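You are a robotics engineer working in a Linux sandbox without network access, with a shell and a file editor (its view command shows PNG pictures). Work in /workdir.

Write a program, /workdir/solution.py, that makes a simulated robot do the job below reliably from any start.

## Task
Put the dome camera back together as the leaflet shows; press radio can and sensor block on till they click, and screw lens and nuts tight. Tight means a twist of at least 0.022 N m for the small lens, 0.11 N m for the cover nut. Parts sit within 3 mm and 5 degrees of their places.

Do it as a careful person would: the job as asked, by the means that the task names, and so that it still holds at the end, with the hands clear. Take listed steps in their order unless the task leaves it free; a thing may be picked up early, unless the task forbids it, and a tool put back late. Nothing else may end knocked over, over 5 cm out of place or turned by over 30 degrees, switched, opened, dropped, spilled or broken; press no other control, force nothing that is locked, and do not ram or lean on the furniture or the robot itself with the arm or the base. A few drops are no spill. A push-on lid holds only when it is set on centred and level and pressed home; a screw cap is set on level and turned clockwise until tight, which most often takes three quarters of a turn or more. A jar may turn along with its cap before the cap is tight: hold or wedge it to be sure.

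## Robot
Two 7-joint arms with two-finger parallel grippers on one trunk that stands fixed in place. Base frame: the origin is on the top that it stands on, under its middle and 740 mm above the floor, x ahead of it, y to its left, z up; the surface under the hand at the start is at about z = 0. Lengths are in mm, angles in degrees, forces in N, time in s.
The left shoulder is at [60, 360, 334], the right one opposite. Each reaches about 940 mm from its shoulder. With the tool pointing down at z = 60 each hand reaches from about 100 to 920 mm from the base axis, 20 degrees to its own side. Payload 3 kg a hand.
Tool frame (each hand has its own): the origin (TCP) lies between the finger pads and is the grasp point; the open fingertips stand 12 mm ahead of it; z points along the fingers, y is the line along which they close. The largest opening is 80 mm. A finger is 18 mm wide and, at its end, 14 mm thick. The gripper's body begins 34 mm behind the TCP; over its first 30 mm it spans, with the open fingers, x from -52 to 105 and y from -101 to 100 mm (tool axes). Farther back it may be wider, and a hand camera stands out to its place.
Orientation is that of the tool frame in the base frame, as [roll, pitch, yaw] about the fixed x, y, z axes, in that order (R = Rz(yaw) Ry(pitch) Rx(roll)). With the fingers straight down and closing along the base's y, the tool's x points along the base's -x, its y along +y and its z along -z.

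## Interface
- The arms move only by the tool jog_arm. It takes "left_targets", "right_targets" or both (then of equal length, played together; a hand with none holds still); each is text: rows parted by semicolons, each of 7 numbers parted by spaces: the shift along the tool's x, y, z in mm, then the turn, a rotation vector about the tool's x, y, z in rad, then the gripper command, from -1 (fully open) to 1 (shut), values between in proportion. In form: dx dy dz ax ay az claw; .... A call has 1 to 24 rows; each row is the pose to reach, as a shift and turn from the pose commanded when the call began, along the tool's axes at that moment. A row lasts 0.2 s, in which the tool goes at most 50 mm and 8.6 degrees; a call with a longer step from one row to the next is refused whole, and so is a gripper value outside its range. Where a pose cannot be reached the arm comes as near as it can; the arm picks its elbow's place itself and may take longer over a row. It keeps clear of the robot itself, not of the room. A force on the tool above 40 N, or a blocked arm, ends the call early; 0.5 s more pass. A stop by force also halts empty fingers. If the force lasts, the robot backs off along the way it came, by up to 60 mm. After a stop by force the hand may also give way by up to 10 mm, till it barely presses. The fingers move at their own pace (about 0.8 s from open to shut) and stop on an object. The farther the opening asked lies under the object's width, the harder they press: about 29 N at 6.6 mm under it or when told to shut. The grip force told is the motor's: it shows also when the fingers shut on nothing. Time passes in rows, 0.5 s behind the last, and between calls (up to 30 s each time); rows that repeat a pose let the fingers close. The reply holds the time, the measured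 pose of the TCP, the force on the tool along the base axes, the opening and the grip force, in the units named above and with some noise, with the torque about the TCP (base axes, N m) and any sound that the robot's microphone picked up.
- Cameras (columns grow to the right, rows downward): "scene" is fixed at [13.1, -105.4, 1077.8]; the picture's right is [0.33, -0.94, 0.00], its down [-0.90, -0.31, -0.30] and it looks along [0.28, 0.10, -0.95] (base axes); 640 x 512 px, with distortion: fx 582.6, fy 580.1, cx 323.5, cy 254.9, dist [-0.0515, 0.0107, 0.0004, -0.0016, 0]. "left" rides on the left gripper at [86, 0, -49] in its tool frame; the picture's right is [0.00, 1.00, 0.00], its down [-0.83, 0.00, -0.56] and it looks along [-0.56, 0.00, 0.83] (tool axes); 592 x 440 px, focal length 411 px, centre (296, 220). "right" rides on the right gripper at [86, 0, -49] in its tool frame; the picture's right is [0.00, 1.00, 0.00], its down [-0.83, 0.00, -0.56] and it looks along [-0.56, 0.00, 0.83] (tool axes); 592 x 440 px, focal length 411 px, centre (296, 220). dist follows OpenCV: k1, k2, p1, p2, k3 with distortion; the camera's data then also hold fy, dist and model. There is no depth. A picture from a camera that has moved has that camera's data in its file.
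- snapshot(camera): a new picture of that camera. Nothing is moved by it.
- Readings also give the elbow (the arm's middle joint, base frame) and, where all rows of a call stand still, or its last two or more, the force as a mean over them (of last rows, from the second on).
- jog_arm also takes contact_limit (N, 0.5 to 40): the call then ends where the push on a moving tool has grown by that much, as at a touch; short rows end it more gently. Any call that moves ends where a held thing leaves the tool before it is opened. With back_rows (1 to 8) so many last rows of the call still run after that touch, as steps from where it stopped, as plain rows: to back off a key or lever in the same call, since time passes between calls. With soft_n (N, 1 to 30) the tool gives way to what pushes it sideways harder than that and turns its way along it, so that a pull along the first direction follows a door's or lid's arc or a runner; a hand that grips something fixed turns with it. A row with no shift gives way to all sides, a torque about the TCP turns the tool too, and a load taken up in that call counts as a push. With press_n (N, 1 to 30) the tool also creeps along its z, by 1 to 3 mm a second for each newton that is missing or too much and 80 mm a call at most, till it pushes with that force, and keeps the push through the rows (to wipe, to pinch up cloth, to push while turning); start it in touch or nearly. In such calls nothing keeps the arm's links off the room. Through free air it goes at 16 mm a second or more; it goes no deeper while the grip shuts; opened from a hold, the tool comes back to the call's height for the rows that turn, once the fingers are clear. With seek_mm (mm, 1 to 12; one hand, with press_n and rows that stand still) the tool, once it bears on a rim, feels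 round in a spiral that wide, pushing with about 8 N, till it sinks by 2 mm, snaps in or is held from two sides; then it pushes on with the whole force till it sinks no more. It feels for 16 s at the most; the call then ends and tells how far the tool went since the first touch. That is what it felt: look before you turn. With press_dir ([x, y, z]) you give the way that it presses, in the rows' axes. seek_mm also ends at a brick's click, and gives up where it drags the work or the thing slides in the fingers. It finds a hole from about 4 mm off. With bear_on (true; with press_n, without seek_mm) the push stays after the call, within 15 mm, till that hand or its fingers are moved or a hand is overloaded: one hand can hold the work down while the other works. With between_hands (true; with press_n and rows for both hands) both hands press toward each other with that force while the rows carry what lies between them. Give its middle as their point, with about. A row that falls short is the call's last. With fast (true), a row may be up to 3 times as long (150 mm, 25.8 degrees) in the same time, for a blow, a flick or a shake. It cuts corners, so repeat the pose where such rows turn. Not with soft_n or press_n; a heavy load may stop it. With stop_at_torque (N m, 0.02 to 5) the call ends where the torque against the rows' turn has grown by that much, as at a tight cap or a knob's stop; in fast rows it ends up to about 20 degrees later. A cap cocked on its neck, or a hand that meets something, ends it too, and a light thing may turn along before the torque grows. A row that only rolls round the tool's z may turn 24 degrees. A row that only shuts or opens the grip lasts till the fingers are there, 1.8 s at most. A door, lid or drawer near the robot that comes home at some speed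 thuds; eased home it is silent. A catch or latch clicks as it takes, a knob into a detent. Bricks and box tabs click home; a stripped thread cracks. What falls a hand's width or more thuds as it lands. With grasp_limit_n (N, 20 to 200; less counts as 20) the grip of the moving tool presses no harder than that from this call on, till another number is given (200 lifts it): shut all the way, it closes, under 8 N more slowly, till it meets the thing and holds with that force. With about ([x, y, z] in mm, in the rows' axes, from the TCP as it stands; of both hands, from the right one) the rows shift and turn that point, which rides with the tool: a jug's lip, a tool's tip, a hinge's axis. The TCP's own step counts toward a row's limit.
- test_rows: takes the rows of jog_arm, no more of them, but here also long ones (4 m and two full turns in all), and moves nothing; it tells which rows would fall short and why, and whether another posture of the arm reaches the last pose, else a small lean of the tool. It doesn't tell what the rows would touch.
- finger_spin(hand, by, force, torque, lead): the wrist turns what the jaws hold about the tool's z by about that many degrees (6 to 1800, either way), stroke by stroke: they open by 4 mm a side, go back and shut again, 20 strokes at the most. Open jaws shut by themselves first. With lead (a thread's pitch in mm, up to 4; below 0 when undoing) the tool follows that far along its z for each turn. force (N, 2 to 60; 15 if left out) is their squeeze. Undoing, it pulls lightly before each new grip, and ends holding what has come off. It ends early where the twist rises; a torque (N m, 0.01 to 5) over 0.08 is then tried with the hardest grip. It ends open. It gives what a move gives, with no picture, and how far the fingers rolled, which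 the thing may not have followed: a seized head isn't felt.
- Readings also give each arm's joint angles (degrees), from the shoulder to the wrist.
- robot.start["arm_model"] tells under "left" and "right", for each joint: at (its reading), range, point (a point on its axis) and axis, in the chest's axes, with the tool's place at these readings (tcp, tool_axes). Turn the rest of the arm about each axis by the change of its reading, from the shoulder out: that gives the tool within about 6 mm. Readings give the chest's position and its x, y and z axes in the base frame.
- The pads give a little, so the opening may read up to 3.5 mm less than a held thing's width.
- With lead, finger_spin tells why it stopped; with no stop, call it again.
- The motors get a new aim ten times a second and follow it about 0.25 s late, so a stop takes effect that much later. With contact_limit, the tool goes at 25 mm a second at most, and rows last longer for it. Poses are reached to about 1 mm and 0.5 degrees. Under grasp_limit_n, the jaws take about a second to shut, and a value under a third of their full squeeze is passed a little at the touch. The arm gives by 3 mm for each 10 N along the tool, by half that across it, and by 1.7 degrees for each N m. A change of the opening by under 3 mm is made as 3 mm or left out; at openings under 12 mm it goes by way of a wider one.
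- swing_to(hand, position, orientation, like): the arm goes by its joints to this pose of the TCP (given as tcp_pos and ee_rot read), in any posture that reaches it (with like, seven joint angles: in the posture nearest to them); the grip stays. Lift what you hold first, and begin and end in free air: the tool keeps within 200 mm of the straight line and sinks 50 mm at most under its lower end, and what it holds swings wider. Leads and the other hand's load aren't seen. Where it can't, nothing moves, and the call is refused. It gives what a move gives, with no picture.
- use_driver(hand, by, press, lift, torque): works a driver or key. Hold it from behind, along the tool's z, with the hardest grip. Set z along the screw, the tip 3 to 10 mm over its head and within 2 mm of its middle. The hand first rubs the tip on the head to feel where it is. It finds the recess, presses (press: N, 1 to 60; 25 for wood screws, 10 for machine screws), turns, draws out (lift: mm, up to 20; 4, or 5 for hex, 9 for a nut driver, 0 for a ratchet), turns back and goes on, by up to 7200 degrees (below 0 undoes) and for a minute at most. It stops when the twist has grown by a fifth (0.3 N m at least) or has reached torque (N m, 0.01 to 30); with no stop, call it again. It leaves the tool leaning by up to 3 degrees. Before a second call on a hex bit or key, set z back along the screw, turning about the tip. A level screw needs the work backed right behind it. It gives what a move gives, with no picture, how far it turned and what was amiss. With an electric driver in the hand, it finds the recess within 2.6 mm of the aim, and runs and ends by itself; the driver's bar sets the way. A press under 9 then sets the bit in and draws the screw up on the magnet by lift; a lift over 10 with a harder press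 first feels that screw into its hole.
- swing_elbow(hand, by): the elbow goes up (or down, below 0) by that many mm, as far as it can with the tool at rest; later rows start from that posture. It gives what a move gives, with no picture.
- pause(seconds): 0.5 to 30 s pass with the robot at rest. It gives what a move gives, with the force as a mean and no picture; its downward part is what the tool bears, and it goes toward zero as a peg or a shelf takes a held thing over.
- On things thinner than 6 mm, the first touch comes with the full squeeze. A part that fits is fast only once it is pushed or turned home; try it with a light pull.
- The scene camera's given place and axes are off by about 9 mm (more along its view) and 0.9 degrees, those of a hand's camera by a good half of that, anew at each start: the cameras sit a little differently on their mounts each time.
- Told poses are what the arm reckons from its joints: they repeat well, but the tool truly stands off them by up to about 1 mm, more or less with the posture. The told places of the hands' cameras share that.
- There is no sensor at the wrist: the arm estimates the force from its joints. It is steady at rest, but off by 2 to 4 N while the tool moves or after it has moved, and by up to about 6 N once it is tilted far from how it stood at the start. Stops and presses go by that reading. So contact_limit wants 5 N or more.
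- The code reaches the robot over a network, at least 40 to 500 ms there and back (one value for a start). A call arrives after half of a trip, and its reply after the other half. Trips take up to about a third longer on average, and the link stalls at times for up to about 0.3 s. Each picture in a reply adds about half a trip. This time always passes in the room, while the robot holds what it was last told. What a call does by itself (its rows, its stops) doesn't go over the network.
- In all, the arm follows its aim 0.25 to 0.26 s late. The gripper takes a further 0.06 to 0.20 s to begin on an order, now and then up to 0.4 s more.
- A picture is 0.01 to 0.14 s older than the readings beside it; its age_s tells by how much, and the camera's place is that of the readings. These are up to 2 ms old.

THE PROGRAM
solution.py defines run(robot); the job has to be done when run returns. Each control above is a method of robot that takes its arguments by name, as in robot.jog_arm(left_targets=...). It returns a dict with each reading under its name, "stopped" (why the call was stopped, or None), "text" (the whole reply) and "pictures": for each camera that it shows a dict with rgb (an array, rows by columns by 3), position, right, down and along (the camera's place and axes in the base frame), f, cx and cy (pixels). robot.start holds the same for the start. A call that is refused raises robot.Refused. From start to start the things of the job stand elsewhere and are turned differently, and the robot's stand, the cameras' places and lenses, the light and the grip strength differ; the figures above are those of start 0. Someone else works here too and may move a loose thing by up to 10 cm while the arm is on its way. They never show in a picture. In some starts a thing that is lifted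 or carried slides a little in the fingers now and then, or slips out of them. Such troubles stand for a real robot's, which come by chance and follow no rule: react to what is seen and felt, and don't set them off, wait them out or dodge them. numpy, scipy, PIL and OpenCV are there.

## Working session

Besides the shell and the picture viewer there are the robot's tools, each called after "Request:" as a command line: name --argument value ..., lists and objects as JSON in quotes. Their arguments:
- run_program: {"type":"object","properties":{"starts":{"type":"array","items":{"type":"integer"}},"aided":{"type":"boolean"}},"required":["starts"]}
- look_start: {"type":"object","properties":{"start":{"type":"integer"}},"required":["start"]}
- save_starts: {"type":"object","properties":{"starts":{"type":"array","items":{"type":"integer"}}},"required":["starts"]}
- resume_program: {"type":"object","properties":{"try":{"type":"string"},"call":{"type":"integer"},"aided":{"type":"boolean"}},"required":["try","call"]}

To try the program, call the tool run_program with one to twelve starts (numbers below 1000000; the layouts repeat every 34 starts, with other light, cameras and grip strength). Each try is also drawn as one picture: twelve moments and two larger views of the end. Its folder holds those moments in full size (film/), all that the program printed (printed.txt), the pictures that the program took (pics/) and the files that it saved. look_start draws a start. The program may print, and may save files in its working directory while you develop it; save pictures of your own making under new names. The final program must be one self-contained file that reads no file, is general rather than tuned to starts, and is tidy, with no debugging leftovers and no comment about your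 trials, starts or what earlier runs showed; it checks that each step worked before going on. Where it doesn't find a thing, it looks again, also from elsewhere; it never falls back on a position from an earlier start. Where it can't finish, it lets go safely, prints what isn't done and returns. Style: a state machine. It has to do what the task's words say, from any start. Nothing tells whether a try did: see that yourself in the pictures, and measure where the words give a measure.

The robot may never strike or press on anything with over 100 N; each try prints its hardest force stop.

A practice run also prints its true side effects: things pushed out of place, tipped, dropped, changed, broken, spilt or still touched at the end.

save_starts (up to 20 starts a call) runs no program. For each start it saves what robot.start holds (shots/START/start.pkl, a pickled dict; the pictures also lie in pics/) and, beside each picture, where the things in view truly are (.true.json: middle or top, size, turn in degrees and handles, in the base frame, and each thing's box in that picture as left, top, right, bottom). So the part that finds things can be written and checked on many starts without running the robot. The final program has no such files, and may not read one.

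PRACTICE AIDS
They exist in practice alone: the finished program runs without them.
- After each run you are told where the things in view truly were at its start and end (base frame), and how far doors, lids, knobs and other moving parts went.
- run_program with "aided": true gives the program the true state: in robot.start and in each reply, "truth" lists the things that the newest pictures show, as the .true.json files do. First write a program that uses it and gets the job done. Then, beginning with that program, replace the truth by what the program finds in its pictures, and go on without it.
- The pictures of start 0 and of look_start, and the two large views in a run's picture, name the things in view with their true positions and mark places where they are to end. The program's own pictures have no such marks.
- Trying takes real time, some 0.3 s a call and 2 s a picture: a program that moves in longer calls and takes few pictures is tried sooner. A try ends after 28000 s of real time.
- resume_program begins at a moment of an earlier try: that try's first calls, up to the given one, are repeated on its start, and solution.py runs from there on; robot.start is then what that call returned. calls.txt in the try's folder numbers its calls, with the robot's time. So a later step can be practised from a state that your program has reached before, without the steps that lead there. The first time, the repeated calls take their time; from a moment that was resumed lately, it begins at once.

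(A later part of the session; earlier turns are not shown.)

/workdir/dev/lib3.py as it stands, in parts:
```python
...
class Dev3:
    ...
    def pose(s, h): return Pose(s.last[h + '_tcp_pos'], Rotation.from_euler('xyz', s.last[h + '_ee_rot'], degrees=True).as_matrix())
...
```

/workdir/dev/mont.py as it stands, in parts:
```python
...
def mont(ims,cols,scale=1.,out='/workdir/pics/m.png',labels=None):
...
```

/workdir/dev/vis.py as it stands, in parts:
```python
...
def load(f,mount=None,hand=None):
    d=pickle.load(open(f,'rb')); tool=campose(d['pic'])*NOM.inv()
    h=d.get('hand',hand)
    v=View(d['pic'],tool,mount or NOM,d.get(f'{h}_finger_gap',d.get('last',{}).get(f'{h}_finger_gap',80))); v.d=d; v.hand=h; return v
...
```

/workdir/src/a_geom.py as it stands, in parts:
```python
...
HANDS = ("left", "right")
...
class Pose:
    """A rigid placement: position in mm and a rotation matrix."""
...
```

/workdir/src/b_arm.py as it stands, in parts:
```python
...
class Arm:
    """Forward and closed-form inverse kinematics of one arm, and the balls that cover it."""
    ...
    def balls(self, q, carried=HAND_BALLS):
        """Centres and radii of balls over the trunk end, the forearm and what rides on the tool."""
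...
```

```bash
cd /workdir/dev; cat lib3.py lib4.py e5.py e7.py g4.py vis.py t7.py mont.py
```

```text
import pickle
def box_distance(p, lo, hi):
    d = np.maximum(np.array(lo) - p, p - np.array(hi))
    return norm(np.maximum(d, 0)) + np.minimum(d.max(-1), 0)
class Room0:
    def __init__(s, base): s.base = base; s.top = 72.
    def distance(s, p):
        l = s.base.inv()(p); x, y, z = l[..., 0], l[..., 1], p[..., 2]
        leaflet = np.maximum.reduce([(229 - x) * 0.878 + z * 0.479, np.abs(y) - 213, z - 268])
        boom = np.hypot(p[..., 0] + 0.2 * np.maximum(z - 100, 0), p[..., 1]) - 22
        return np.minimum.reduce([z - s.top, leaflet, y + 640, 435 - x, boom, box_distance(p, (-110, -30, 0), (78, 30, 100)), box_distance(p, (-50, -50, 0), (50, 50, 45))])
class Dev3:
    def __init__(s, robot, base=None):
        s.r = robot; s.last = st = robot.start; s.grip = {'left': -1., 'right': -1.}
        m = st.get('arm_model') or ARM0
        ch = Pose(st['chest position'], np.array(st['chest axes']).T)
        s.A = {h: Arm(m[h], ch) for h in HANDS}
        s.T = {}
        for t in st.get('truth', []): s.T.setdefault(t['name'], []).append(t)
        if base is None:
            c = s.T['camera mainboard'][0]['centre']; base = (c[0] - 39, c[1] - 255)
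        s.room = Room0(flat(base[0], base[1], 0)); s.base = vec(base[0], base[1], 0)
    def pose(s, h): return Pose(s.last[h + '_tcp_pos'], Rotation.from_euler('xyz', s.last[h + '_ee_rot'], degrees=True).as_matrix())
    def q(s, h): return np.array(s.last[h + '_joint angles'])
    def st(s, h, tag=''):
        L = s.last
        print(tag, L['clock'], L[h + '_tcp_pos'], L[h + '_ee_rot'], 'q', L[h + '_joint angles'], 'F', L[h + '_wrist_force'], 'T', L[h + '_torque'], 'gap', L[h + '_finger_gap'], L[h + '_gripper_force'], {k: v for k, v in L.items() if not k.startswith(('left_', 'right_', 'chest', 'text', 'pictures', 'truth', 'clock', 'left joints', 'right joints', 'stops so', 'hardest')) and v})
    def jog(s, h, rows, **kw):
        s.last = s.r.jog_arm(**{h + '_targets': '; '.join(' '.join('%.5f' % v for v in r) for r in rows)}, **kw)
        return s.last
    def move(s, h, T, grip=None, step=40., hold=0, **kw):
        if grip is not None: s.grip[h] = grip
        D = s.pose(h).inv() * T; a = rotvec(D.R)
        n = max(1, math.ceil(max(norm(D.p) / step, math.degrees(norm(a)) / 8)))
        rows = [[*(D.p * (i + 1) / n), *(a * (i + 1) / n), s.grip[h]] for i in range(n)]
        s.jog(h, (rows + rows[-1:] * hold)[:24], **kw)
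        if s.last['stopped']: print('  stopped', s.last['stopped'])
    def clear(s, h, q):
        A = s.A[h]; o = 'left' if h == 'right' else 'right'
        c, r = A.balls(q, np.vstack([HAND_BALLS, finger_balls(80)[::4]]))
        oc, orad = s.A[o].balls(s.q(o))
        room = (s.room.distance(c[:, 7:]) - r[7:]).min(1)
        other = (norm(c[:, 10:, None] - oc[0][None, None]) - r[10:, None] - orad).min((1, 2))
        own = (norm(c[:, FOREARM_END, None] - c[:, None, TRUNK_END]) - r[FOREARM_END, None] - r[TRUNK_END]).min((1, 2))
        return np.minimum(room, np.minimum(other, own))
    def best(s, h, T):
        q = s.A[h].postures(T)
        if not len(q): return None
        c = s.clear(h, q)
        cost = np.abs(q[:, 2]) + np.abs(q[:, 4]) + 8 * np.maximum(0, 12 - s.A[h].slack(q)) + 5 * np.maximum(0, 30 - c)
        return q[np.argmin(cost + 1e4 * (c < 5))] if c.max() >= 5 else None
    def free(s, h, a, b):
        n = max(3, int(np.abs(a - b).max() / 4))
        c = s.clear(h, np.linspace(a, b, n))
        return c.min() > min(15, c[0] - 1, c[-1] - 1)
    def swq(s, h, q):
        q = np.array(q, float); q0 = s.q(h); path = [q]
        if not s.free(h, q0, q):
            rng = np.random.default_rng(0)
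            for i in range(300):
                v = np.clip((q + q0) / 2 + [0, -15, 0, -15, 0, 20, 0] + rng.normal(size=7) * (5 + i / 6), s.A[h].range[:, 0] + 5, s.A[h].range[:, 1] - 5)
                if s.clear(h, v)[0] > 20 and s.free(h, q0, v) and s.free(h, v, q): path = [v, q]; break
            else: print('no path'); return False
        for v in path:
            T = s.A[h].pose(v)
            try: s.last = s.r.swing_to(hand=h, position=T.p.tolist(), orientation=Rotation.from_matrix(T.R).as_euler('xyz', degrees=True).tolist(), like=v.tolist())
            except s.r.Refused as e: return False
            if s.last['stopped']: print('  stopped', s.last['stopped']); return False
        return True
    def swing(s, h, T):
        q = s.best(h, T)
        if q is None: print('no posture', h, T.p); return False
        return s.swq(h, q)
    def park(s, h): return s.swq(h, [0, -30, 0, 120, 0, 90, 0])
    def begin(s):
        for h in HANDS:
            p = s.pose(h).p; s.move(h, Pose([min(p[0], 520), p[1], 400], pointing_down()))
        for h in HANDS: s.park(h)
    def view_pose(s, target, dist, R): return Pose(np.array(target) - R @ vec(-0.5624, 0, 0.8269) * dist - R @ vec(86, 0, -49), R)
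    def view(s, h, target, dist, R, name=None, up=110):
        T = s.view_pose(target, dist, R); p = s.pose(h)
        if p.p[2] < up - 3: s.move(h, p.shifted(Z * (up - p.p[2])))
        if not s.swing(h, T.shifted(Z * max(0, up - T.p[2]))): return
        if T.p[2] < up: s.move(h, T)
        s.last = s.r.pause(seconds=0.5)
        s.st(h, name); return s.snap(h, name)
    def snap(s, h, name=None):
        r = s.r.snapshot(camera=h); pic = r['pictures'][h]
        if name:
            d = {k: v for k, v in r.items() if k != 'pictures'}; d['pic'] = pic; d['hand'] = h; d['last'] = {k: v for k, v in s.last.items() if k != 'pictures'}
            pickle.dump(d, open(name + '.pkl', 'wb'))
        return pic
def plan_view(d, cands, hands=HANDS):
    best = None
    for h in hands:
        for pen, T in cands:
            q = d.A[h].postures(T)
            if not len(q): continue
            base = np.abs(q[:, 2]) + np.abs(q[:, 4]) + 8 * np.maximum(0, 12 - d.A[h].slack(q)) + 0.2 * np.abs(q - d.q(h)).max(1) + pen
            k = np.argsort(base)[:40:2]; q = q[k]; base = base[k]
            if best and base[0] > best[0]: continue
            c = d.clear(h, q); cost = base + 5 * np.maximum(0, 30 - c) + 1e4 * (c < 8); i = cost.argmin()
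            if cost[i] < 1e4 and (not best or cost[i] < best[0]): best = (cost[i], h, q[i], T)
    return best
PARK = np.array([0, -30, 0, 120, 0, 90, 0.])
def use(d, h):
    o = 'left' if h == 'right' else 'right'
    if np.abs(d.q(o) - PARK).max() > 6: d.park(o)
def plan_parked(d, cands, hands=HANDS):
    q0 = d.q; d.q = lambda h: PARK
    try: return plan_view(d, cands, hands)
    finally: d.q = q0
import time, json
def run(robot):
    d = Dev3(robot); d.room.top = 60.; d.begin(); B = d.base; truth = {}
    def snap(h, name):
        r = d.r.snapshot(camera=h); pic = r['pictures'][h]
        x = {k: v for k, v in r.items() if k != 'pictures'}; x['pic'] = pic; x['hand'] = h; x['last'] = {k: v for k, v in d.last.items() if k != 'pictures'}
        pickle.dump(x, open(name + '.pkl', 'wb'))
        for t in r.get('truth', []): truth[(t['name'], tuple(t['centre']))] = t
    for k, (h, x, y) in enumerate([('left', -140, 280), ('left', 90, 280), ('left', 90, -10), ('left', -150, -10), ('right', 90, -300), ('right', -140, -280)]):
        c = [(3 * abs(p - 34) + 0.5 * abs(wrap(yaw, 180)), d.view_pose(B + vec(x, y, 0), 330, pointing_down(yaw, p))) for yaw in range(0, 360, 30) for p in (34, 20, 48, 6)]
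        b = plan_parked(d, c, [h])
        if not b: print('no view', k); continue
        use(d, h); print(k, h, round(b[0]), b[3].p.round(), b[2].round()); d.swq(h, b[2]); snap(h, 'sv%d' % k)
    pickle.dump(list(truth.values()), open('truth.pkl', 'wb'))
    print(len(truth), d.last['clock'])
def run(robot):
    d = Dev3(robot); d.room.top = 60.; d.begin(); B = d.base
    def detail(h, q):
        A = d.A[h]; o = 'left' if h == 'right' else 'right'
        c, r = A.balls(q); oc, orad = d.A[o].balls(d.q(o))
        D = norm(c[0, :, None] - oc[0][None]) - r[:, None] - orad; i, j = np.unravel_index(D.argmin(), D.shape)
        return 'gap %.0f own %d other %d' % (D.min(), i, j)
    def test(h, T):
        D = d.pose(h).inv() * T
        r = d.r.test_rows(**{h + '_targets': ' '.join('%.4f' % v for v in [*D.p, *rotvec(D.R), -1])})
        return r['text'][:420]
    targets = [(242.7, 272, 93), (181, 312, 83), (190.8, 169.4, 88)]
    for park in (PARK, [-60, -30, 0, 120, 0, 90, 0], [-90, -10, 0, 40, 0, 90, 0]):
        d.park('right'); print('park', park, d.swq('left', park), d.pose('left').p)
        for t in targets:
            for yaw in (30, 60, 90, 120):
                T = Pose(t, pointing_down(yaw)); q = d.best('right', T)
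                if q is None: continue
                ok = d.swq('right', q)
                print(t, yaw, q.round(), detail('right', q), ok)
                if not ok and yaw == 90: print('    ', test('right', T))
from vis import *
import inspect
def defaults(f): return {k:float(p.default) for k,p in inspect.signature(f).parameters.items()}
def base(R=78,zr=13.6,go=72.7,gi=70,zg=16,fl=6,sx=61,bx=-35,by=50,sr=2.5,st=60,tr=1.5,spx=-38,spi=14.5,spo=16.6,sph=10.5,dx=14,dy=-36,dl=34.8,dw=22.9,dli=31.5,dwi=19.5,dh=9.5,px=14,p1=2,p2=38,b1=4.7,b2=3.4,bh=8.5,r1=2.5,r2=1.25,h1=14,h2=14,ry=20,rl=21.3,rw=7.4):
    S=((sx,0),(bx,by),(bx,-by)); wl=(dl-dli)/2; ww=(dw-dwi)/2
    return [Round(R,0,zr,bore=gi,rims=''),Round(go,zr,zg,bore=gi,rims=''),ring_mark(go,zr,tone=-1),ring_mark(gi,fl,tone=1),Round(gi,0,fl,rims='',top='grey'),ring_mark(R,zr,tone=1),ring_mark(gi,zg,tone=1),
      *[Round(sr,fl,st-1,at=a,rims='foot side') for a in S],*[ring_mark(tr,st,at=a) for a in S],Round(spo,fl,sph,bore=spi,at=(spx,0),rims='top foot',tone=1),
      box(dl,dw,fl,dh,(dx,dy),rims='top foot',clear=True,tone=1),box(dli,dwi,fl,dh,(dx,dy),rims='top foot',clear=True,tone=-1),
      *[box(wl,dw,fl,dh,(dx+s*(dl-wl)/2,dy),rims='') for s in(-1,1)],*[box(dl,ww,fl,dh,(dx,dy+s*(dw-ww)/2),rims='') for s in(-1,1)],
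      Round(b1,fl,bh,at=(px,p1),tone=1),Round(b2,fl,bh,at=(px,p2),tone=1),Round(r1,bh,h1,at=(px,p1),tone=1),Round(r2,bh,h2,at=(px,p2),tone=1),box(rl,rw,fl,bh,(px,ry),rims='top foot',tone=1)]
BASES={0:(300,45),5:(300,-55),17:(250,-105),23:(300,-55)}
def cast_of(views):
    c=np.vstack([v.chroma[::4,::4].reshape(-1,2) for v in views]); c=c[(c[:,0]<-0.15)&(c[:,1]<0.1)]
    return np.median(c,0)-HUES['mat'][0]
def calibrate(shape,vs,B):
    seen=[]
    for v in vs:
        s,P=max((v.search(shape[:7],B.shifted(d*v.camera.R[:,2]),50) for d in np.arange(-18,19,2.)),key=lambda x:x[0]); F=Fit(shape,[v],P,[5,5,8,0,0,2],(4,3,2,2)); seen.append((v,F.pose,round(s,2),round(F.support,2)))
    print([x[2:] for x in seen])
    A=np.vstack([np.c_[-v.tool.R,np.eye(3)] for v,*_ in seen]+[np.r_[0,0,0,0,0,3.][None]]); b=np.concatenate([P.p for _,P,*_ in seen]+[[24]])
    x=np.linalg.lstsq(A,b,rcond=None)[0]; m0=NOM.shifted(x[:3]); B=flat(*x[3:]); print('  first',m0.p,B.p,np.abs(A@x-b).max().round(1))
    def placed(x,v): return B.nudged(np.r_[x[6:9],0,0,x[9]]), v.tool*m0.nudged(x[:6])
    x,s,n=fit_edges(shape,vs,placed,[5,5,5,.01,.01,.01,5,5,.3,.02],(4,3,2,2)); m=m0.nudged(x[:6]); B=B.nudged(np.r_[x[6:9],0,0,x[9]])
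    for v in vs: v.camera=v.tool*m
    print('  ',m.p,np.degrees(rotvec(m.R@NOM.R.T)),B.p,round(B.yaw,2),round(s,2),n)
    return m,B
if __name__=='__main__':
    M={};BB={};C={};V={}
    for s,b in BASES.items():
        for h in HANDS:
            V[s,h]=vs=[load(f) for f in sorted(glob.glob(f'../runs/009_start{s}/cal_{h}*.pkl'))]
            C[s,h]=cast_of(vs)
            for v in vs: v.cast=C[s,h]
            t=time.time(); M[s,h],BB[s,h]=calibrate(base(),vs,flat(*b,8))
    print(time.time()-t)
    pickle.dump((M,BB,C),open('cal4.pkl','wb'))
import pickle,sys,glob,time
for f in sorted(glob.glob('/workdir/src/[a-f]_*.py')): exec(open(f).read())
sys.path.insert(0,'/workdir/dev')
from mont import mont
np.set_printoptions(precision=2,suppress=True,linewidth=170)
def campose(p): return Pose(p['position'],Rotation.from_matrix(np.c_[p['right'],p['down'],p['along']]).as_matrix())
_a=math.atan2(0.5624,0.8269)
NOM=Pose((86,0,-49),np.c_[Y,(-math.cos(_a),0,-math.sin(_a)),(-math.sin(_a),0,math.cos(_a))])
def load(f,mount=None,hand=None):
    d=pickle.load(open(f,'rb')); tool=campose(d['pic'])*NOM.inv()
    h=d.get('hand',hand)
    v=View(d['pic'],tool,mount or NOM,d.get(f'{h}_finger_gap',d.get('last',{}).get(f'{h}_finger_gap',80))); v.d=d; v.hand=h; return v
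def draw(v,items,sc=3,crop=None,others=()):
    im=cv2.resize(np.clip(v.image[:,:,::-1]*min(2.5,max(1,110/v.image.mean())),0,255).astype(np.uint8),None,fx=sc,fy=sc,interpolation=cv2.INTER_CUBIC)
    allp=[]
    for shape,pose in items:
        rows=v.outline(shape,pose,others); uv=v.project(pose(rows[:,:3])); allp.append(uv)
        for u in uv: cv2.circle(im,tuple(np.round(((u+0.5)*sc-0.5)*8).astype(int)),8,(0,0,255),-1,cv2.LINE_AA,3)
    if crop:
        uv=np.vstack(allp) if allp and len(np.vstack(allp)) else np.array([[296,220]]); c=((uv.min(0)+uv.max(0))/2*sc).astype(int); h=crop//2
        im=cv2.copyMakeBorder(im,h,h,h,h,0)[c[1]:c[1]+crop,c[0]:c[0]+crop]
    return im
def geofit(make,par,free,views,poses,reaches=(4,3,2,2,1.5),extra=None):
    """offline: fit the shape's dimensions and a 6-dof pose for each view"""
    par=dict(par); poses=list(poses)
    for reach in reaches:
        Js=[];O=[];W=[]; n=len(free)
        for k,v in enumerate(views):
            eye=poses[k].inv()(v.camera.p); step=3*norm(eye)/v.f
            def rows(p): return np.vstack([r for pc in make(**p) for r in pc.edges(eye,step)])
            r0=rows(par); ok=v.shows(poses[k](r0[:,:3]))&~hidden_by(make(**par),r0[:,:3],eye)
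            ic=v.camera.inv()*poses[k]; s,al,ac=v.edge_frames(r0[ok],ic); o,c=v.match(s,al,ac,r0[ok,6],reach)
            J=np.zeros((ok.sum(),n+6*len(views)+6))
            for i,name in enumerate(free):
                r1=rows({**par,name:par[name]+1e-5})
                if len(r1)==len(r0): J[:,i]=dot(v.pixels(ic(r1[ok,:3]))-s,ac)/1e-5
            for i in range(6):
                J[:,n+6*k+i]=J[:,-6+i]=dot(v.project(poses[k].nudged(1e-5*np.eye(6)[i])(r0[ok,:3]))-s,ac)/1e-5
            Js.append(J);O.append(o);W.append(edge_weight(c))
        J=np.vstack(Js);o=np.concatenate(O);w=np.concatenate(W)
        pr=np.diag(1/np.r_[np.full(n,1.5),np.tile([.15,.15,.15,.0005,.0005,.0005],len(views)),extra if extra is not None else [3,3,1e-4,1e-6,1e-6,.05]]**2); st=np.zeros(J.shape[1])
        for sc in (reach,reach/2,reach/3,reach/4):
            t=w/(1+((o-J@st)/sc)**2)**2; st=np.linalg.solve((J.T*t)@J+pr,(J.T*t)@o)
        for i,name in enumerate(free): par[name]+=st[i]
        poses=[p.nudged(st[n+6*k:n+6*k+6]+st[-6:]) for k,p in enumerate(poses)]
    print('support',np.mean(w*(np.abs(o-J@st)<1)).round(2),{k:round(float(x),2) for k,x in par.items()})
    return par,poses
from vis import *
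import os
M,BB,C=pickle.load(open('cal4.pkl','rb'))
NM={'small loudspeaker':SPEAKER,'desiccant block':DESICCANT,'brass spacer':SPACER,'power board':POWER,'radio can':CAN,'sensor block':BLOCK,'small lens':LENS,'infrared ring':RING,'lens hood':HOOD,'black liner':LINER,'clear bubble':BUBBLE,'dome cover':COVER,'cover nut':NUT,'camera mainboard':MAINBOARD}
def getv(s,f):
    v=load(f); v.camera=v.tool*M[s,v.hand]; v.cast=C[s,v.hand]; return v
if __name__=='__main__':
  H={}
  for name,K in NM.items():
    o=''; t0=time.time()
    for s in (0,5,17,23):
        for i,t in enumerate(pickle.load(open(f'../runs/009_start{s}/truth.pkl','rb'))[name]):
            vs=[getv(s,f) for f in sorted(glob.glob(f"../runs/009_start{s}/{name.replace(' ','_')}{i}_*.pkl"))][:2]
            vs=[v for v in vs if any(u['name']==name and u['centre']==t['centre'] for u in v.d['truth'])]
            if not vs: continue
            c=np.array(t['centre']); lev=t['foot_top_z'][0]+(4 if 0<t['tilt']<80 else 0)
            th=recognise(K,vs,c+[3,-3,0],lev,8,fallen=t['tilt']>0,tilted=t['tilt']>0)
            o+=f" {th.score:.2f}/{norm(th.middle-c):.1f}"+(f"(T{t['tilt']}:{th.pose.tilt:.0f},{len(vs)})" if t['tilt'] else '')+(f"[{wrap(th.pose.yaw-t['yaw'],K.symmetry):.0f}]" if K.symmetry==360 else '')
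            for v in vs:
                for col,px in v.patches(K.shape,th.pose): H.setdefault((K.name,col),[]).append(np.r_[v.sample(px[None],v.chroma)[0]-v.cast,v.sample(px[None],v.colours[col])[0]])
    print(name,round(time.time()-t0,1),o)
  for k,a in H.items(): a=np.array(a); print(k,np.percentile(a[:,:2],[10,50,90],0).T.round(2).tolist(),a[:,2].mean().round(2))
import sys,pickle,numpy as np,cv2
def load(p):
    if p.endswith('.pkl'): return pickle.load(open(p,'rb'))['pic']['rgb'][:,:,::-1].copy()
    return cv2.imread(p)
def mont(ims,cols,scale=1.,out='/workdir/pics/m.png',labels=None):
    ims=[cv2.resize(i,None,fx=scale,fy=scale,interpolation=cv2.INTER_CUBIC if scale>1 else cv2.INTER_AREA) for i in ims]
    h=max(i.shape[0] for i in ims); w=max(i.shape[1] for i in ims)
    rows=(len(ims)+cols-1)//cols
    W=np.zeros((rows*h,cols*w,3),np.uint8)
    for k,i in enumerate(ims):
        W[(k//cols)*h:(k//cols)*h+i.shape[0],(k%cols)*w:(k%cols)*w+i.shape[1]]=i
        if labels: cv2.putText(W,str(labels[k]),((k%cols)*w+3,(k//cols)*h+14),0,0.45,(0,255,255),1,cv2.LINE_AA)
    cv2.imwrite(out,W)
if __name__=='__main__':
    cols=int(sys.argv[1]); sc=float(sys.argv[2]); fs=sys.argv[3:]
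    mont([load(f) for f in fs],cols,sc,labels=[f.split('/')[-1] for f in fs])
```

View /workdir/start0/pics/000_scene.png

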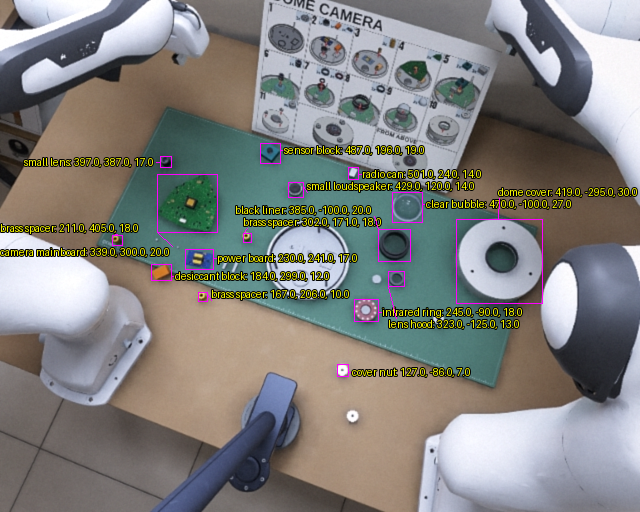

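```bash
cd /workdir; ls pics runs; ls runs/009_start0 | head -80; ls runs/00[1-7]*/ | head -80; python3 - <<'E'
import pickle
t=pickle.load(open('runs/009_start0/truth.pkl','rb'))
for k,v in t.items(): print(k,v[0])
E
```

```text
pics:
a.png
m.png
r0a.png
r0b.png
r1a.png
r1b.png
r2a.png
r2b.png

runs:
002_start1
004_start0
005_start0
006_start0
007_start0
008_start0
008_start11
008_start17
008_start2
008_start23
008_start24
008_start25
008_start5
009_start0
009_start17
009_start23
009_start5
010_start23
black_liner0_0.pkl
black_liner0_1.pkl
brass_spacer0_0.pkl
brass_spacer0_1.pkl
brass_spacer1_0.pkl
brass_spacer1_1.pkl
brass_spacer2_0.pkl
cal_left0.pkl
cal_left1.pkl
cal_left2.pkl
cal_left3.pkl
cal_left4.pkl
cal_left5.pkl
cal_right0.pkl
cal_right1.pkl
cal_right2.pkl
cal_right3.pkl
cal_right4.pkl
cal_right5.pkl
calls.txt
camera_mainboard0_0.pkl
camera_mainboard0_1.pkl
camera_mainboard0_2.pkl
clear_bubble0_0.pkl
clear_bubble0_1.pkl
cover_nut0_0.pkl
cover_nut0_1.pkl
desiccant_block0_0.pkl
dome_cover0_0.pkl
dome_cover0_1.pkl
film
film.png
infrared_ring0_0.pkl
infrared_ring0_1.pkl
lens_hood0_0.pkl
lens_hood0_1.pkl
pics
power_board0_0.pkl
power_board0_1.pkl
power_board0_2.pkl
printed.txt
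radio_can0_0.pkl
radio_can0_1.pkl
sensor_block0_0.pkl
sensor_block0_1.pkl
small_lens0_0.pkl
small_lens0_1.pkl
small_loudspeaker0_0.pkl
small_loudspeaker0_1.pkl
solution.py
truth.pkl
runs/002_start1/:
pics

runs/004_start0/:
all.pkl
calls.txt
film
film.png
l0_-105.pkl
l0_-55.pkl
l0_105.pkl
l0_185.pkl
l0_25.pkl
l1_-105.pkl
l1_-55.pkl
l1_105.pkl
l1_185.pkl
l1_25.pkl
l2_-105.pkl
l2_-55.pkl
l2_105.pkl
l2_185.pkl
l2_25.pkl
pics
printed.txt
solution.py

runs/005_start0/:
base_-120.pkl
base_-60.pkl
base_0.pkl
base_60.pkl
base_top.pkl
base_top_far.pkl
calls.txt
film
film.png
main_top.pkl
p0.pkl
p1.pkl
p10.pkl
p11.pkl
p12.pkl
p13.pkl
p14.pkl
p15.pkl
p2.pkl
p3.pkl
p4.pkl
p5.pkl
p6.pkl
p7.pkl
p8.pkl
p9.pkl
pics
printed.txt
solution.py

runs/006_start0/:
block.pkl
calls.txt
can.pkl
film
film.png
hand0.pkl
hand1.pkl
hand2.pkl
lens.pkl
main_top.pkl
pics
printed.txt
solution.py
spacer.pkl
spk.pkl
stand1.pkl
stand2.pkl
stand3.pkl

runs/007_start0/:
cal_left0.pkl
power board {'name': 'power board', 'centre': [230.0, 241.0, 17.0], 'size': [48.0, 30.0, 13.0], 'yaw': -82.0, 'tilt': 10, 'foot_top_z': [8.0, 27.0]}
desiccant block {'name': 'desiccant block', 'centre': [184.0, 299.0, 12.0], 'size': [18.0, 30.0, 12.0], 'yaw': -134.0, 'tilt': 23, 'foot_top_z': [0.0, 24.0]}
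small loudspeaker {'name': 'small loudspeaker', 'centre': [429.0, 120.0, 14.0], 'size': [27.0, 27.0, 12.0], 'yaw': -167.0, 'tilt': 0, 'foot_top_z': [8.0, 20.0]}
brass spacer {'name': 'brass spacer', 'centre': [302.0, 171.0, 18.0], 'size': [13.0, 13.0, 20.0], 'yaw': 96.0, 'tilt': 0, 'foot_top_z': [8.0, 28.0]}
camera mainboard {'name': 'camera mainboard', 'centre': [339.0, 300.0, 20.0], 'size': [114.0, 118.0, 11.0], 'yaw': -90.0, 'tilt': 0, 'foot_top_z': [15.0, 26.0]}
infrared ring {'name': 'infrared ring', 'centre': [245.0, -90.0, 18.0], 'size': [42.0, 42.0, 6.0], 'yaw': -90.0, 'tilt': 0, 'foot_top_z': [15.0, 21.0]}
lens hood {'name': 'lens hood', 'centre': [323.0, -125.0, 13.0], 'size': [28.0, 28.0, 9.0], 'yaw': -152.0, 'tilt': 0, 'foot_top_z': [8.0, 17.0]}
black liner {'name': 'black liner', 'centre': [385.0, -100.0, 20.0], 'size': [58.0, 58.0, 23.0], 'yaw': -90.0, 'tilt': 0, 'foot_top_z': [8.0, 31.0]}
clear bubble {'name': 'clear bubble', 'centre': [470.0, -100.0, 27.0], 'size': [60.0, 60.0, 39.0], 'yaw': -90.0, 'tilt': 0, 'foot_top_z': [8.0, 47.0]}
dome cover {'name': 'dome cover', 'centre': [419.0, -295.0, 30.0], 'size': [156.0, 156.0, 44.0], 'yaw': 45.0, 'tilt': 0, 'foot_top_z': [8.0, 52.0]}
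radio can {'name': 'radio can', 'centre': [501.0, 24.0, 14.0], 'size': [18.0, 12.0, 13.0], 'yaw': -3.0, 'tilt': 0, 'foot_top_z': [8.0, 21.0]}
sensor block {'name': 'sensor block', 'centre': [487.0, 196.0, 19.0], 'size': [28.0, 28.0, 21.0], 'yaw': -16.0, 'tilt': 0, 'foot_top_z': [8.0, 29.0]}
small lens {'name': 'small lens', 'centre': [397.0, 387.0, 17.0], 'size': [18.0, 18.0, 18.0], 'yaw': 159.0, 'tilt': 0, 'foot_top_z': [8.0, 26.0]}
cover nut {'name': 'cover nut', 'centre': [127.0, -86.0, 7.0], 'size': [20.0, 19.0, 14.0], 'yaw': -65.0, 'tilt': 0, 'foot_top_z': [0.0, 14.0]}
```

```bash
cd /workdir/dev; python3 - <<'E'
from mont import *
ims=[load(f'../runs/004_start0/l1_{y}.pkl') for y in (185,105,25,-55,-105)]+[load('../runs/004_start0/l0_25.pkl')]
mont(ims,3,1.0)
E
```

```text
(no output)
```

View /workdir/pics/m.png

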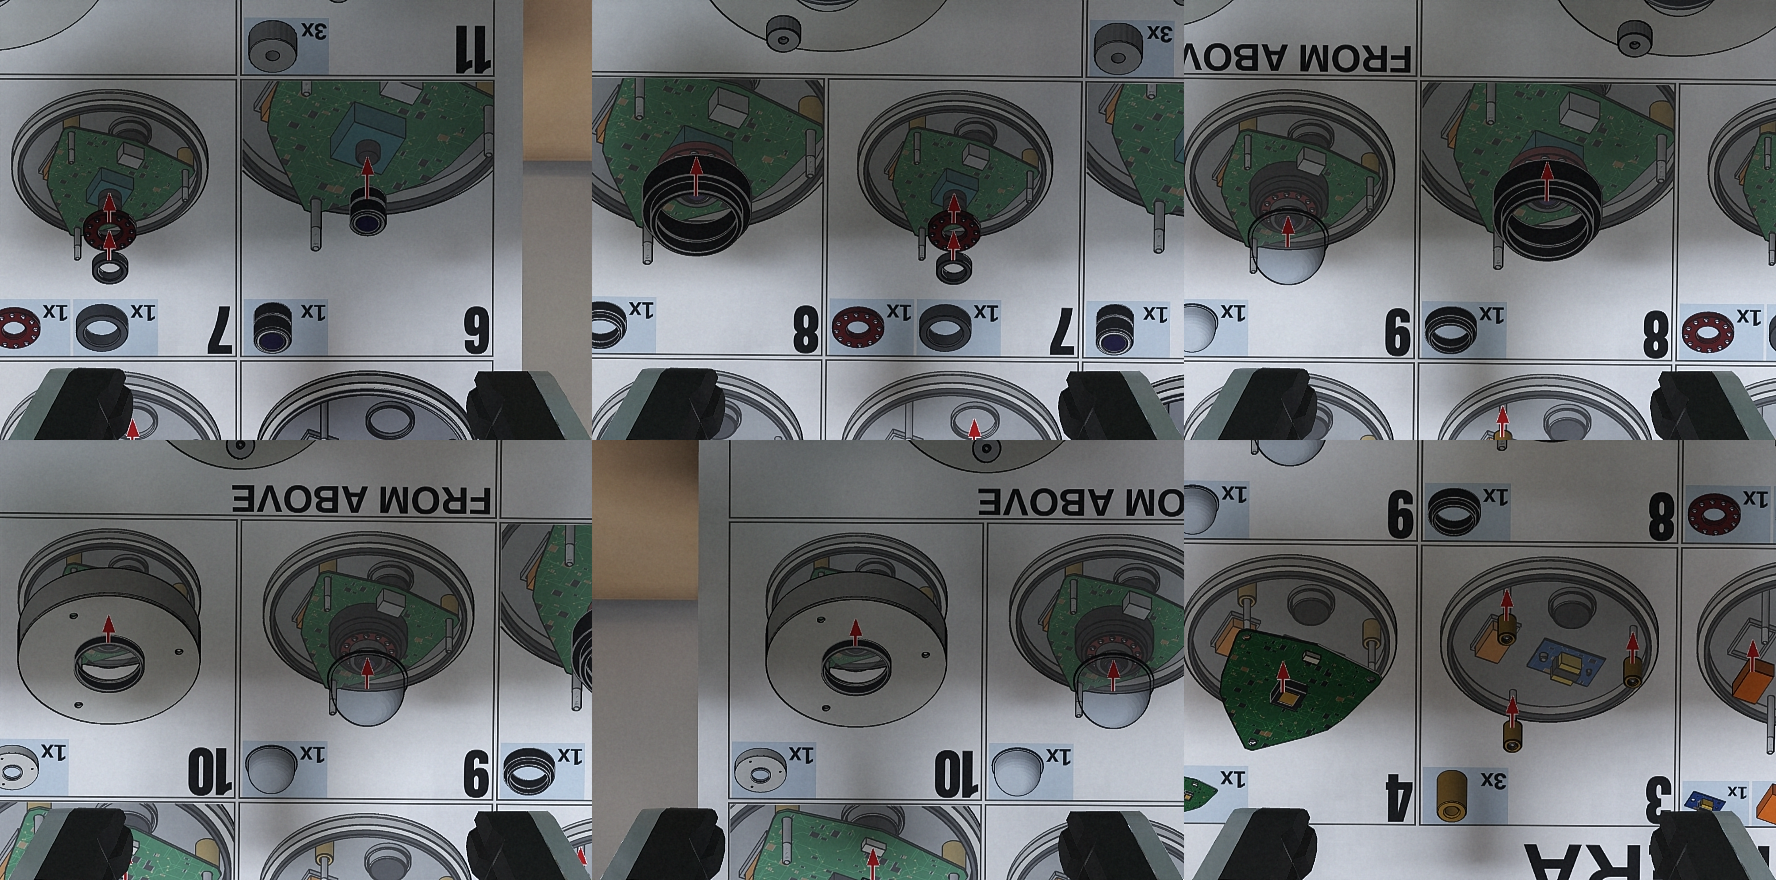

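```bash
cd /workdir/dev; cat arm0.py | cut -c1-300; cat ../runs/009_start0/calls.txt | head -8 | cut -c1-250; python3 - <<'E'
from vis import *
exec(open('arm0.py').read())
st=pickle.load(open('../shots/0/start.pkl','rb'))
print(st.keys()); print({k:(v if k!='rgb' else v.shape) for k,v in st['pictures']['scene'].items()})
ch=Pose(st['chest position'],np.array(st['chest axes']).T)
A={h:Arm(st['arm_model'][h],ch) for h in HANDS}
print(A['left'].range.T)
for q in ([0,-30,0,120,0,90,0],[35,-40,0,85,0,100,0],[35,-40,0,100,0,100,0],[20,-35,0,110,0,90,0],[0,-40,0,100,0,90,0]):
    P=A['left'].pose(q); c,r=A['left'].balls(q); print(q,P.p,P.R[:,2],'low',(c[0,14:,2]-r[14:]).min().round(),'ymax',(c[0,:,1]+r).max().round(),'xmin',(c[0,:,0]-r).min().round(),'zmax',(c[0,:,2]+r).max().round())
print(A['right'].pose([35,-40,0,85,0,100,0]).p)
E
grep -h "text" -m1 ../runs/010_start23/printed.txt | head -3; cat ../runs/010_start23/printed.txt | head -30 | cut -c1-420
```

```text
ARM0 = {'left': {'at': [1.47, -28.67, 1.02, 146.77, 0.4, 61.84, 2.04], 'range': [[-164.0, 164.0], [-99.0, 99.0], [-164.0, 164.0], [6.0, 174.0], [-164.0, 164.0], [-33.0, 179.0], [-209.0, 119.0]], 'point': [[60.0, 360.0, 0.0], [60.0, 360.0, 0.0], [-91.6, 363.9, 277.3], [-19.3, 360.6, 316.9], [358.0, 3
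1 1.1 s jog_arm
2 2.6 s jog_arm
3 4.0 s swing_to
4 5.4 s swing_to
5 7.7 s swing_to
6 9.0 s pause
7 9.2 s snapshot
8 11.3 s swing_to
dict_keys(['stopped', 'text', 'clock', 'left_tcp_pos', 'left_ee_rot', 'left_wrist_force', 'left_torque', 'left_finger_gap', 'left_gripper_force', 'left_joint angles', 'left_elbow', 'right_tcp_pos', 'right_ee_rot', 'right_wrist_force', 'right_torque', 'right_finger_gap', 'right_gripper_force', 'right_joint angles', 'right_elbow', 'chest position', 'chest axes', 'pictures', 'arm_model'])
{'position': array([  13.1, -105.4, 1077.8]), 'right': array([ 0.33, -0.94,  0.  ]), 'down': array([-0.9 , -0.31, -0.3 ]), 'along': array([ 0.28,  0.1 , -0.95]), 'f': 582.6, 'cx': 323.5, 'cy': 254.9, 'fy': 580.1, 'dist': array([-0.05,  0.01,  0.  , -0.  ,  0.  ]), 'model': 'radial', 'age_s': 0.08, 'rgb': (512, 640, 3)}
[[-164.  -99. -164.    6. -164.  -33. -209.]
 [ 164.   99.  164.  174.  164.  179.  119.]]
[0, -30, 0, 120, 0, 90, 0] [445.32 360.14 524.4 ] [ 0.  0. -1.] low 556.0 ymax 480.0 xmin -123.0 zmax 814.0
[35, -40, 0, 85, 0, 100, 0] [276.13 208.69 839.86] [ 0.47 -0.33 -0.82] low 574.0 ymax 541.0 xmin -142.0 zmax 1086.0
[35, -40, 0, 100, 0, 100, 0] [309.55 185.3  728.11] [ 0.28 -0.2  -0.94] low 574.0 ymax 541.0 xmin -142.0 zmax 1004.0
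[20, -35, 0, 110, 0, 90, 0] [411.72 232.07 642.07] [ 0.24 -0.09 -0.97] low 585.0 ymax 507.0 xmin -133.0 zmax 924.0
[0, -40, 0, 100, 0, 90, 0] [390.94 360.12 757.27] [ 0.5   0.   -0.87] low 574.0 ymax 480.0 xmin -159.0 zmax 1015.0
[ 276.23 -208.34  839.81]
park [  0. -30.   0. 120.   0.  90.   0.] True [445.3 359.7 524.2]
(242.7, 272, 93) 30 [ 74.  37.  -0. 102.   0.  41.  44.] gap 21 own 22 other 7 True
(242.7, 272, 93) 60 [ 74.  37.  -0. 102.   0.  41.  14.] gap 21 own 22 other 7 False
(242.7, 272, 93) 90 [ 74.  37.  -0. 102.   0.  41. -16.] gap 21 own 22 other 7 True
(242.7, 272, 93) 120 [ 74.  37.  -0. 102.   0.  41. -46.] gap 21 own 22 other 7 True
(181, 312, 83) 120 [ 48.  50.  37.  93. -37.  50. -19.] gap 8 own 22 other 7 False
(190.8, 169.4, 88) 30 [ 76.  23.  -0. 128.   0.  29.  46.] gap 66 own 47 other 3 True
(190.8, 169.4, 88) 60 [ 76.  23.  -0. 128.   0.  29.  16.] gap 75 own 35 other 3 True
(190.8, 169.4, 88) 90 [ 76.  23.  -0. 128.   0.  29. -14.] gap 77 own 66 other 7 True
(190.8, 169.4, 88) 120 [ 76.  23.  -0. 128.   0.  29. -44.] gap 78 own 66 other 7 True
park [-60, -30, 0, 120, 0, 90, 0] True [252.5 693.6 523.7]
(242.7, 272, 93) 30 [ 74.  37.  -0. 102.   0.  41.  44.] gap 22 own 22 other 7 False
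(242.7, 272, 93) 60 [ 74.  37.  -0. 102.   0.  41.  14.] gap 22 own 22 other 7 False
(242.7, 272, 93) 90 [ 74.  37.  -0. 102.   0.  41. -16.] gap 22 own 22 other 7 False
     every row is in reach
(242.7, 272, 93) 120 [ 74.  37.  -0. 102.   0.  41. -46.] gap 22 own 22 other 7 False
(190.8, 169.4, 88) 30 [ 76.  23.  -0. 128.   0.  29.  46.] gap 66 own 47 other 3 True
(190.8, 169.4, 88) 60 [ 76.  23.  -0. 128.   0.  29.  16.] gap 72 own 66 other 7 True
(190.8, 169.4, 88) 90 [ 76.  23.  -0. 128.   0.  29. -14.] gap 72 own 66 other 7 True
(190.8, 169.4, 88) 120 [ 76.  23.  -0. 128.   0.  29. -44.] gap 72 own 66 other 7 True
park [-90, -10, 0, 40, 0, 90, 0] True [  59.9  729.7 1005.6]
(242.7, 272, 93) 30 [ 74.  37.  -0. 102.   0.  41.  44.] gap 40 own 66 other 7 True
(242.7, 272, 93) 60 [ 74.  37.  -0. 102.   0.  41.  14.] gap 38 own 47 other 3 False
(242.7, 272, 93) 90 [ 74.  37.  -0. 102.   0.  41. -16.] gap 40 own 66 other 7 True
(242.7, 272, 93) 120 [ 74.  37.  -0. 102.   0.  41. -46.] gap 40 own 66 other 7 True
(190.8, 169.4, 88) 30 [ 76.  23.  -0. 128.   0.  29.  46.] gap 66 own 47 other 3 True
(190.8, 169.4, 88) 60 [ 76.  23.  -0. 128.   0.  29.  16.] gap 75 own 35 other 3 True
(190.8, 169.4, 88) 90 [ 76.  23.  -0. 128.   0.  29. -14.] gap 92 own 66 other 7 True
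(190.8, 169.4, 88) 120 [ 76.  23.  -0. 128.   0.  29. -44.] gap 92 own 66 other 7 True
```

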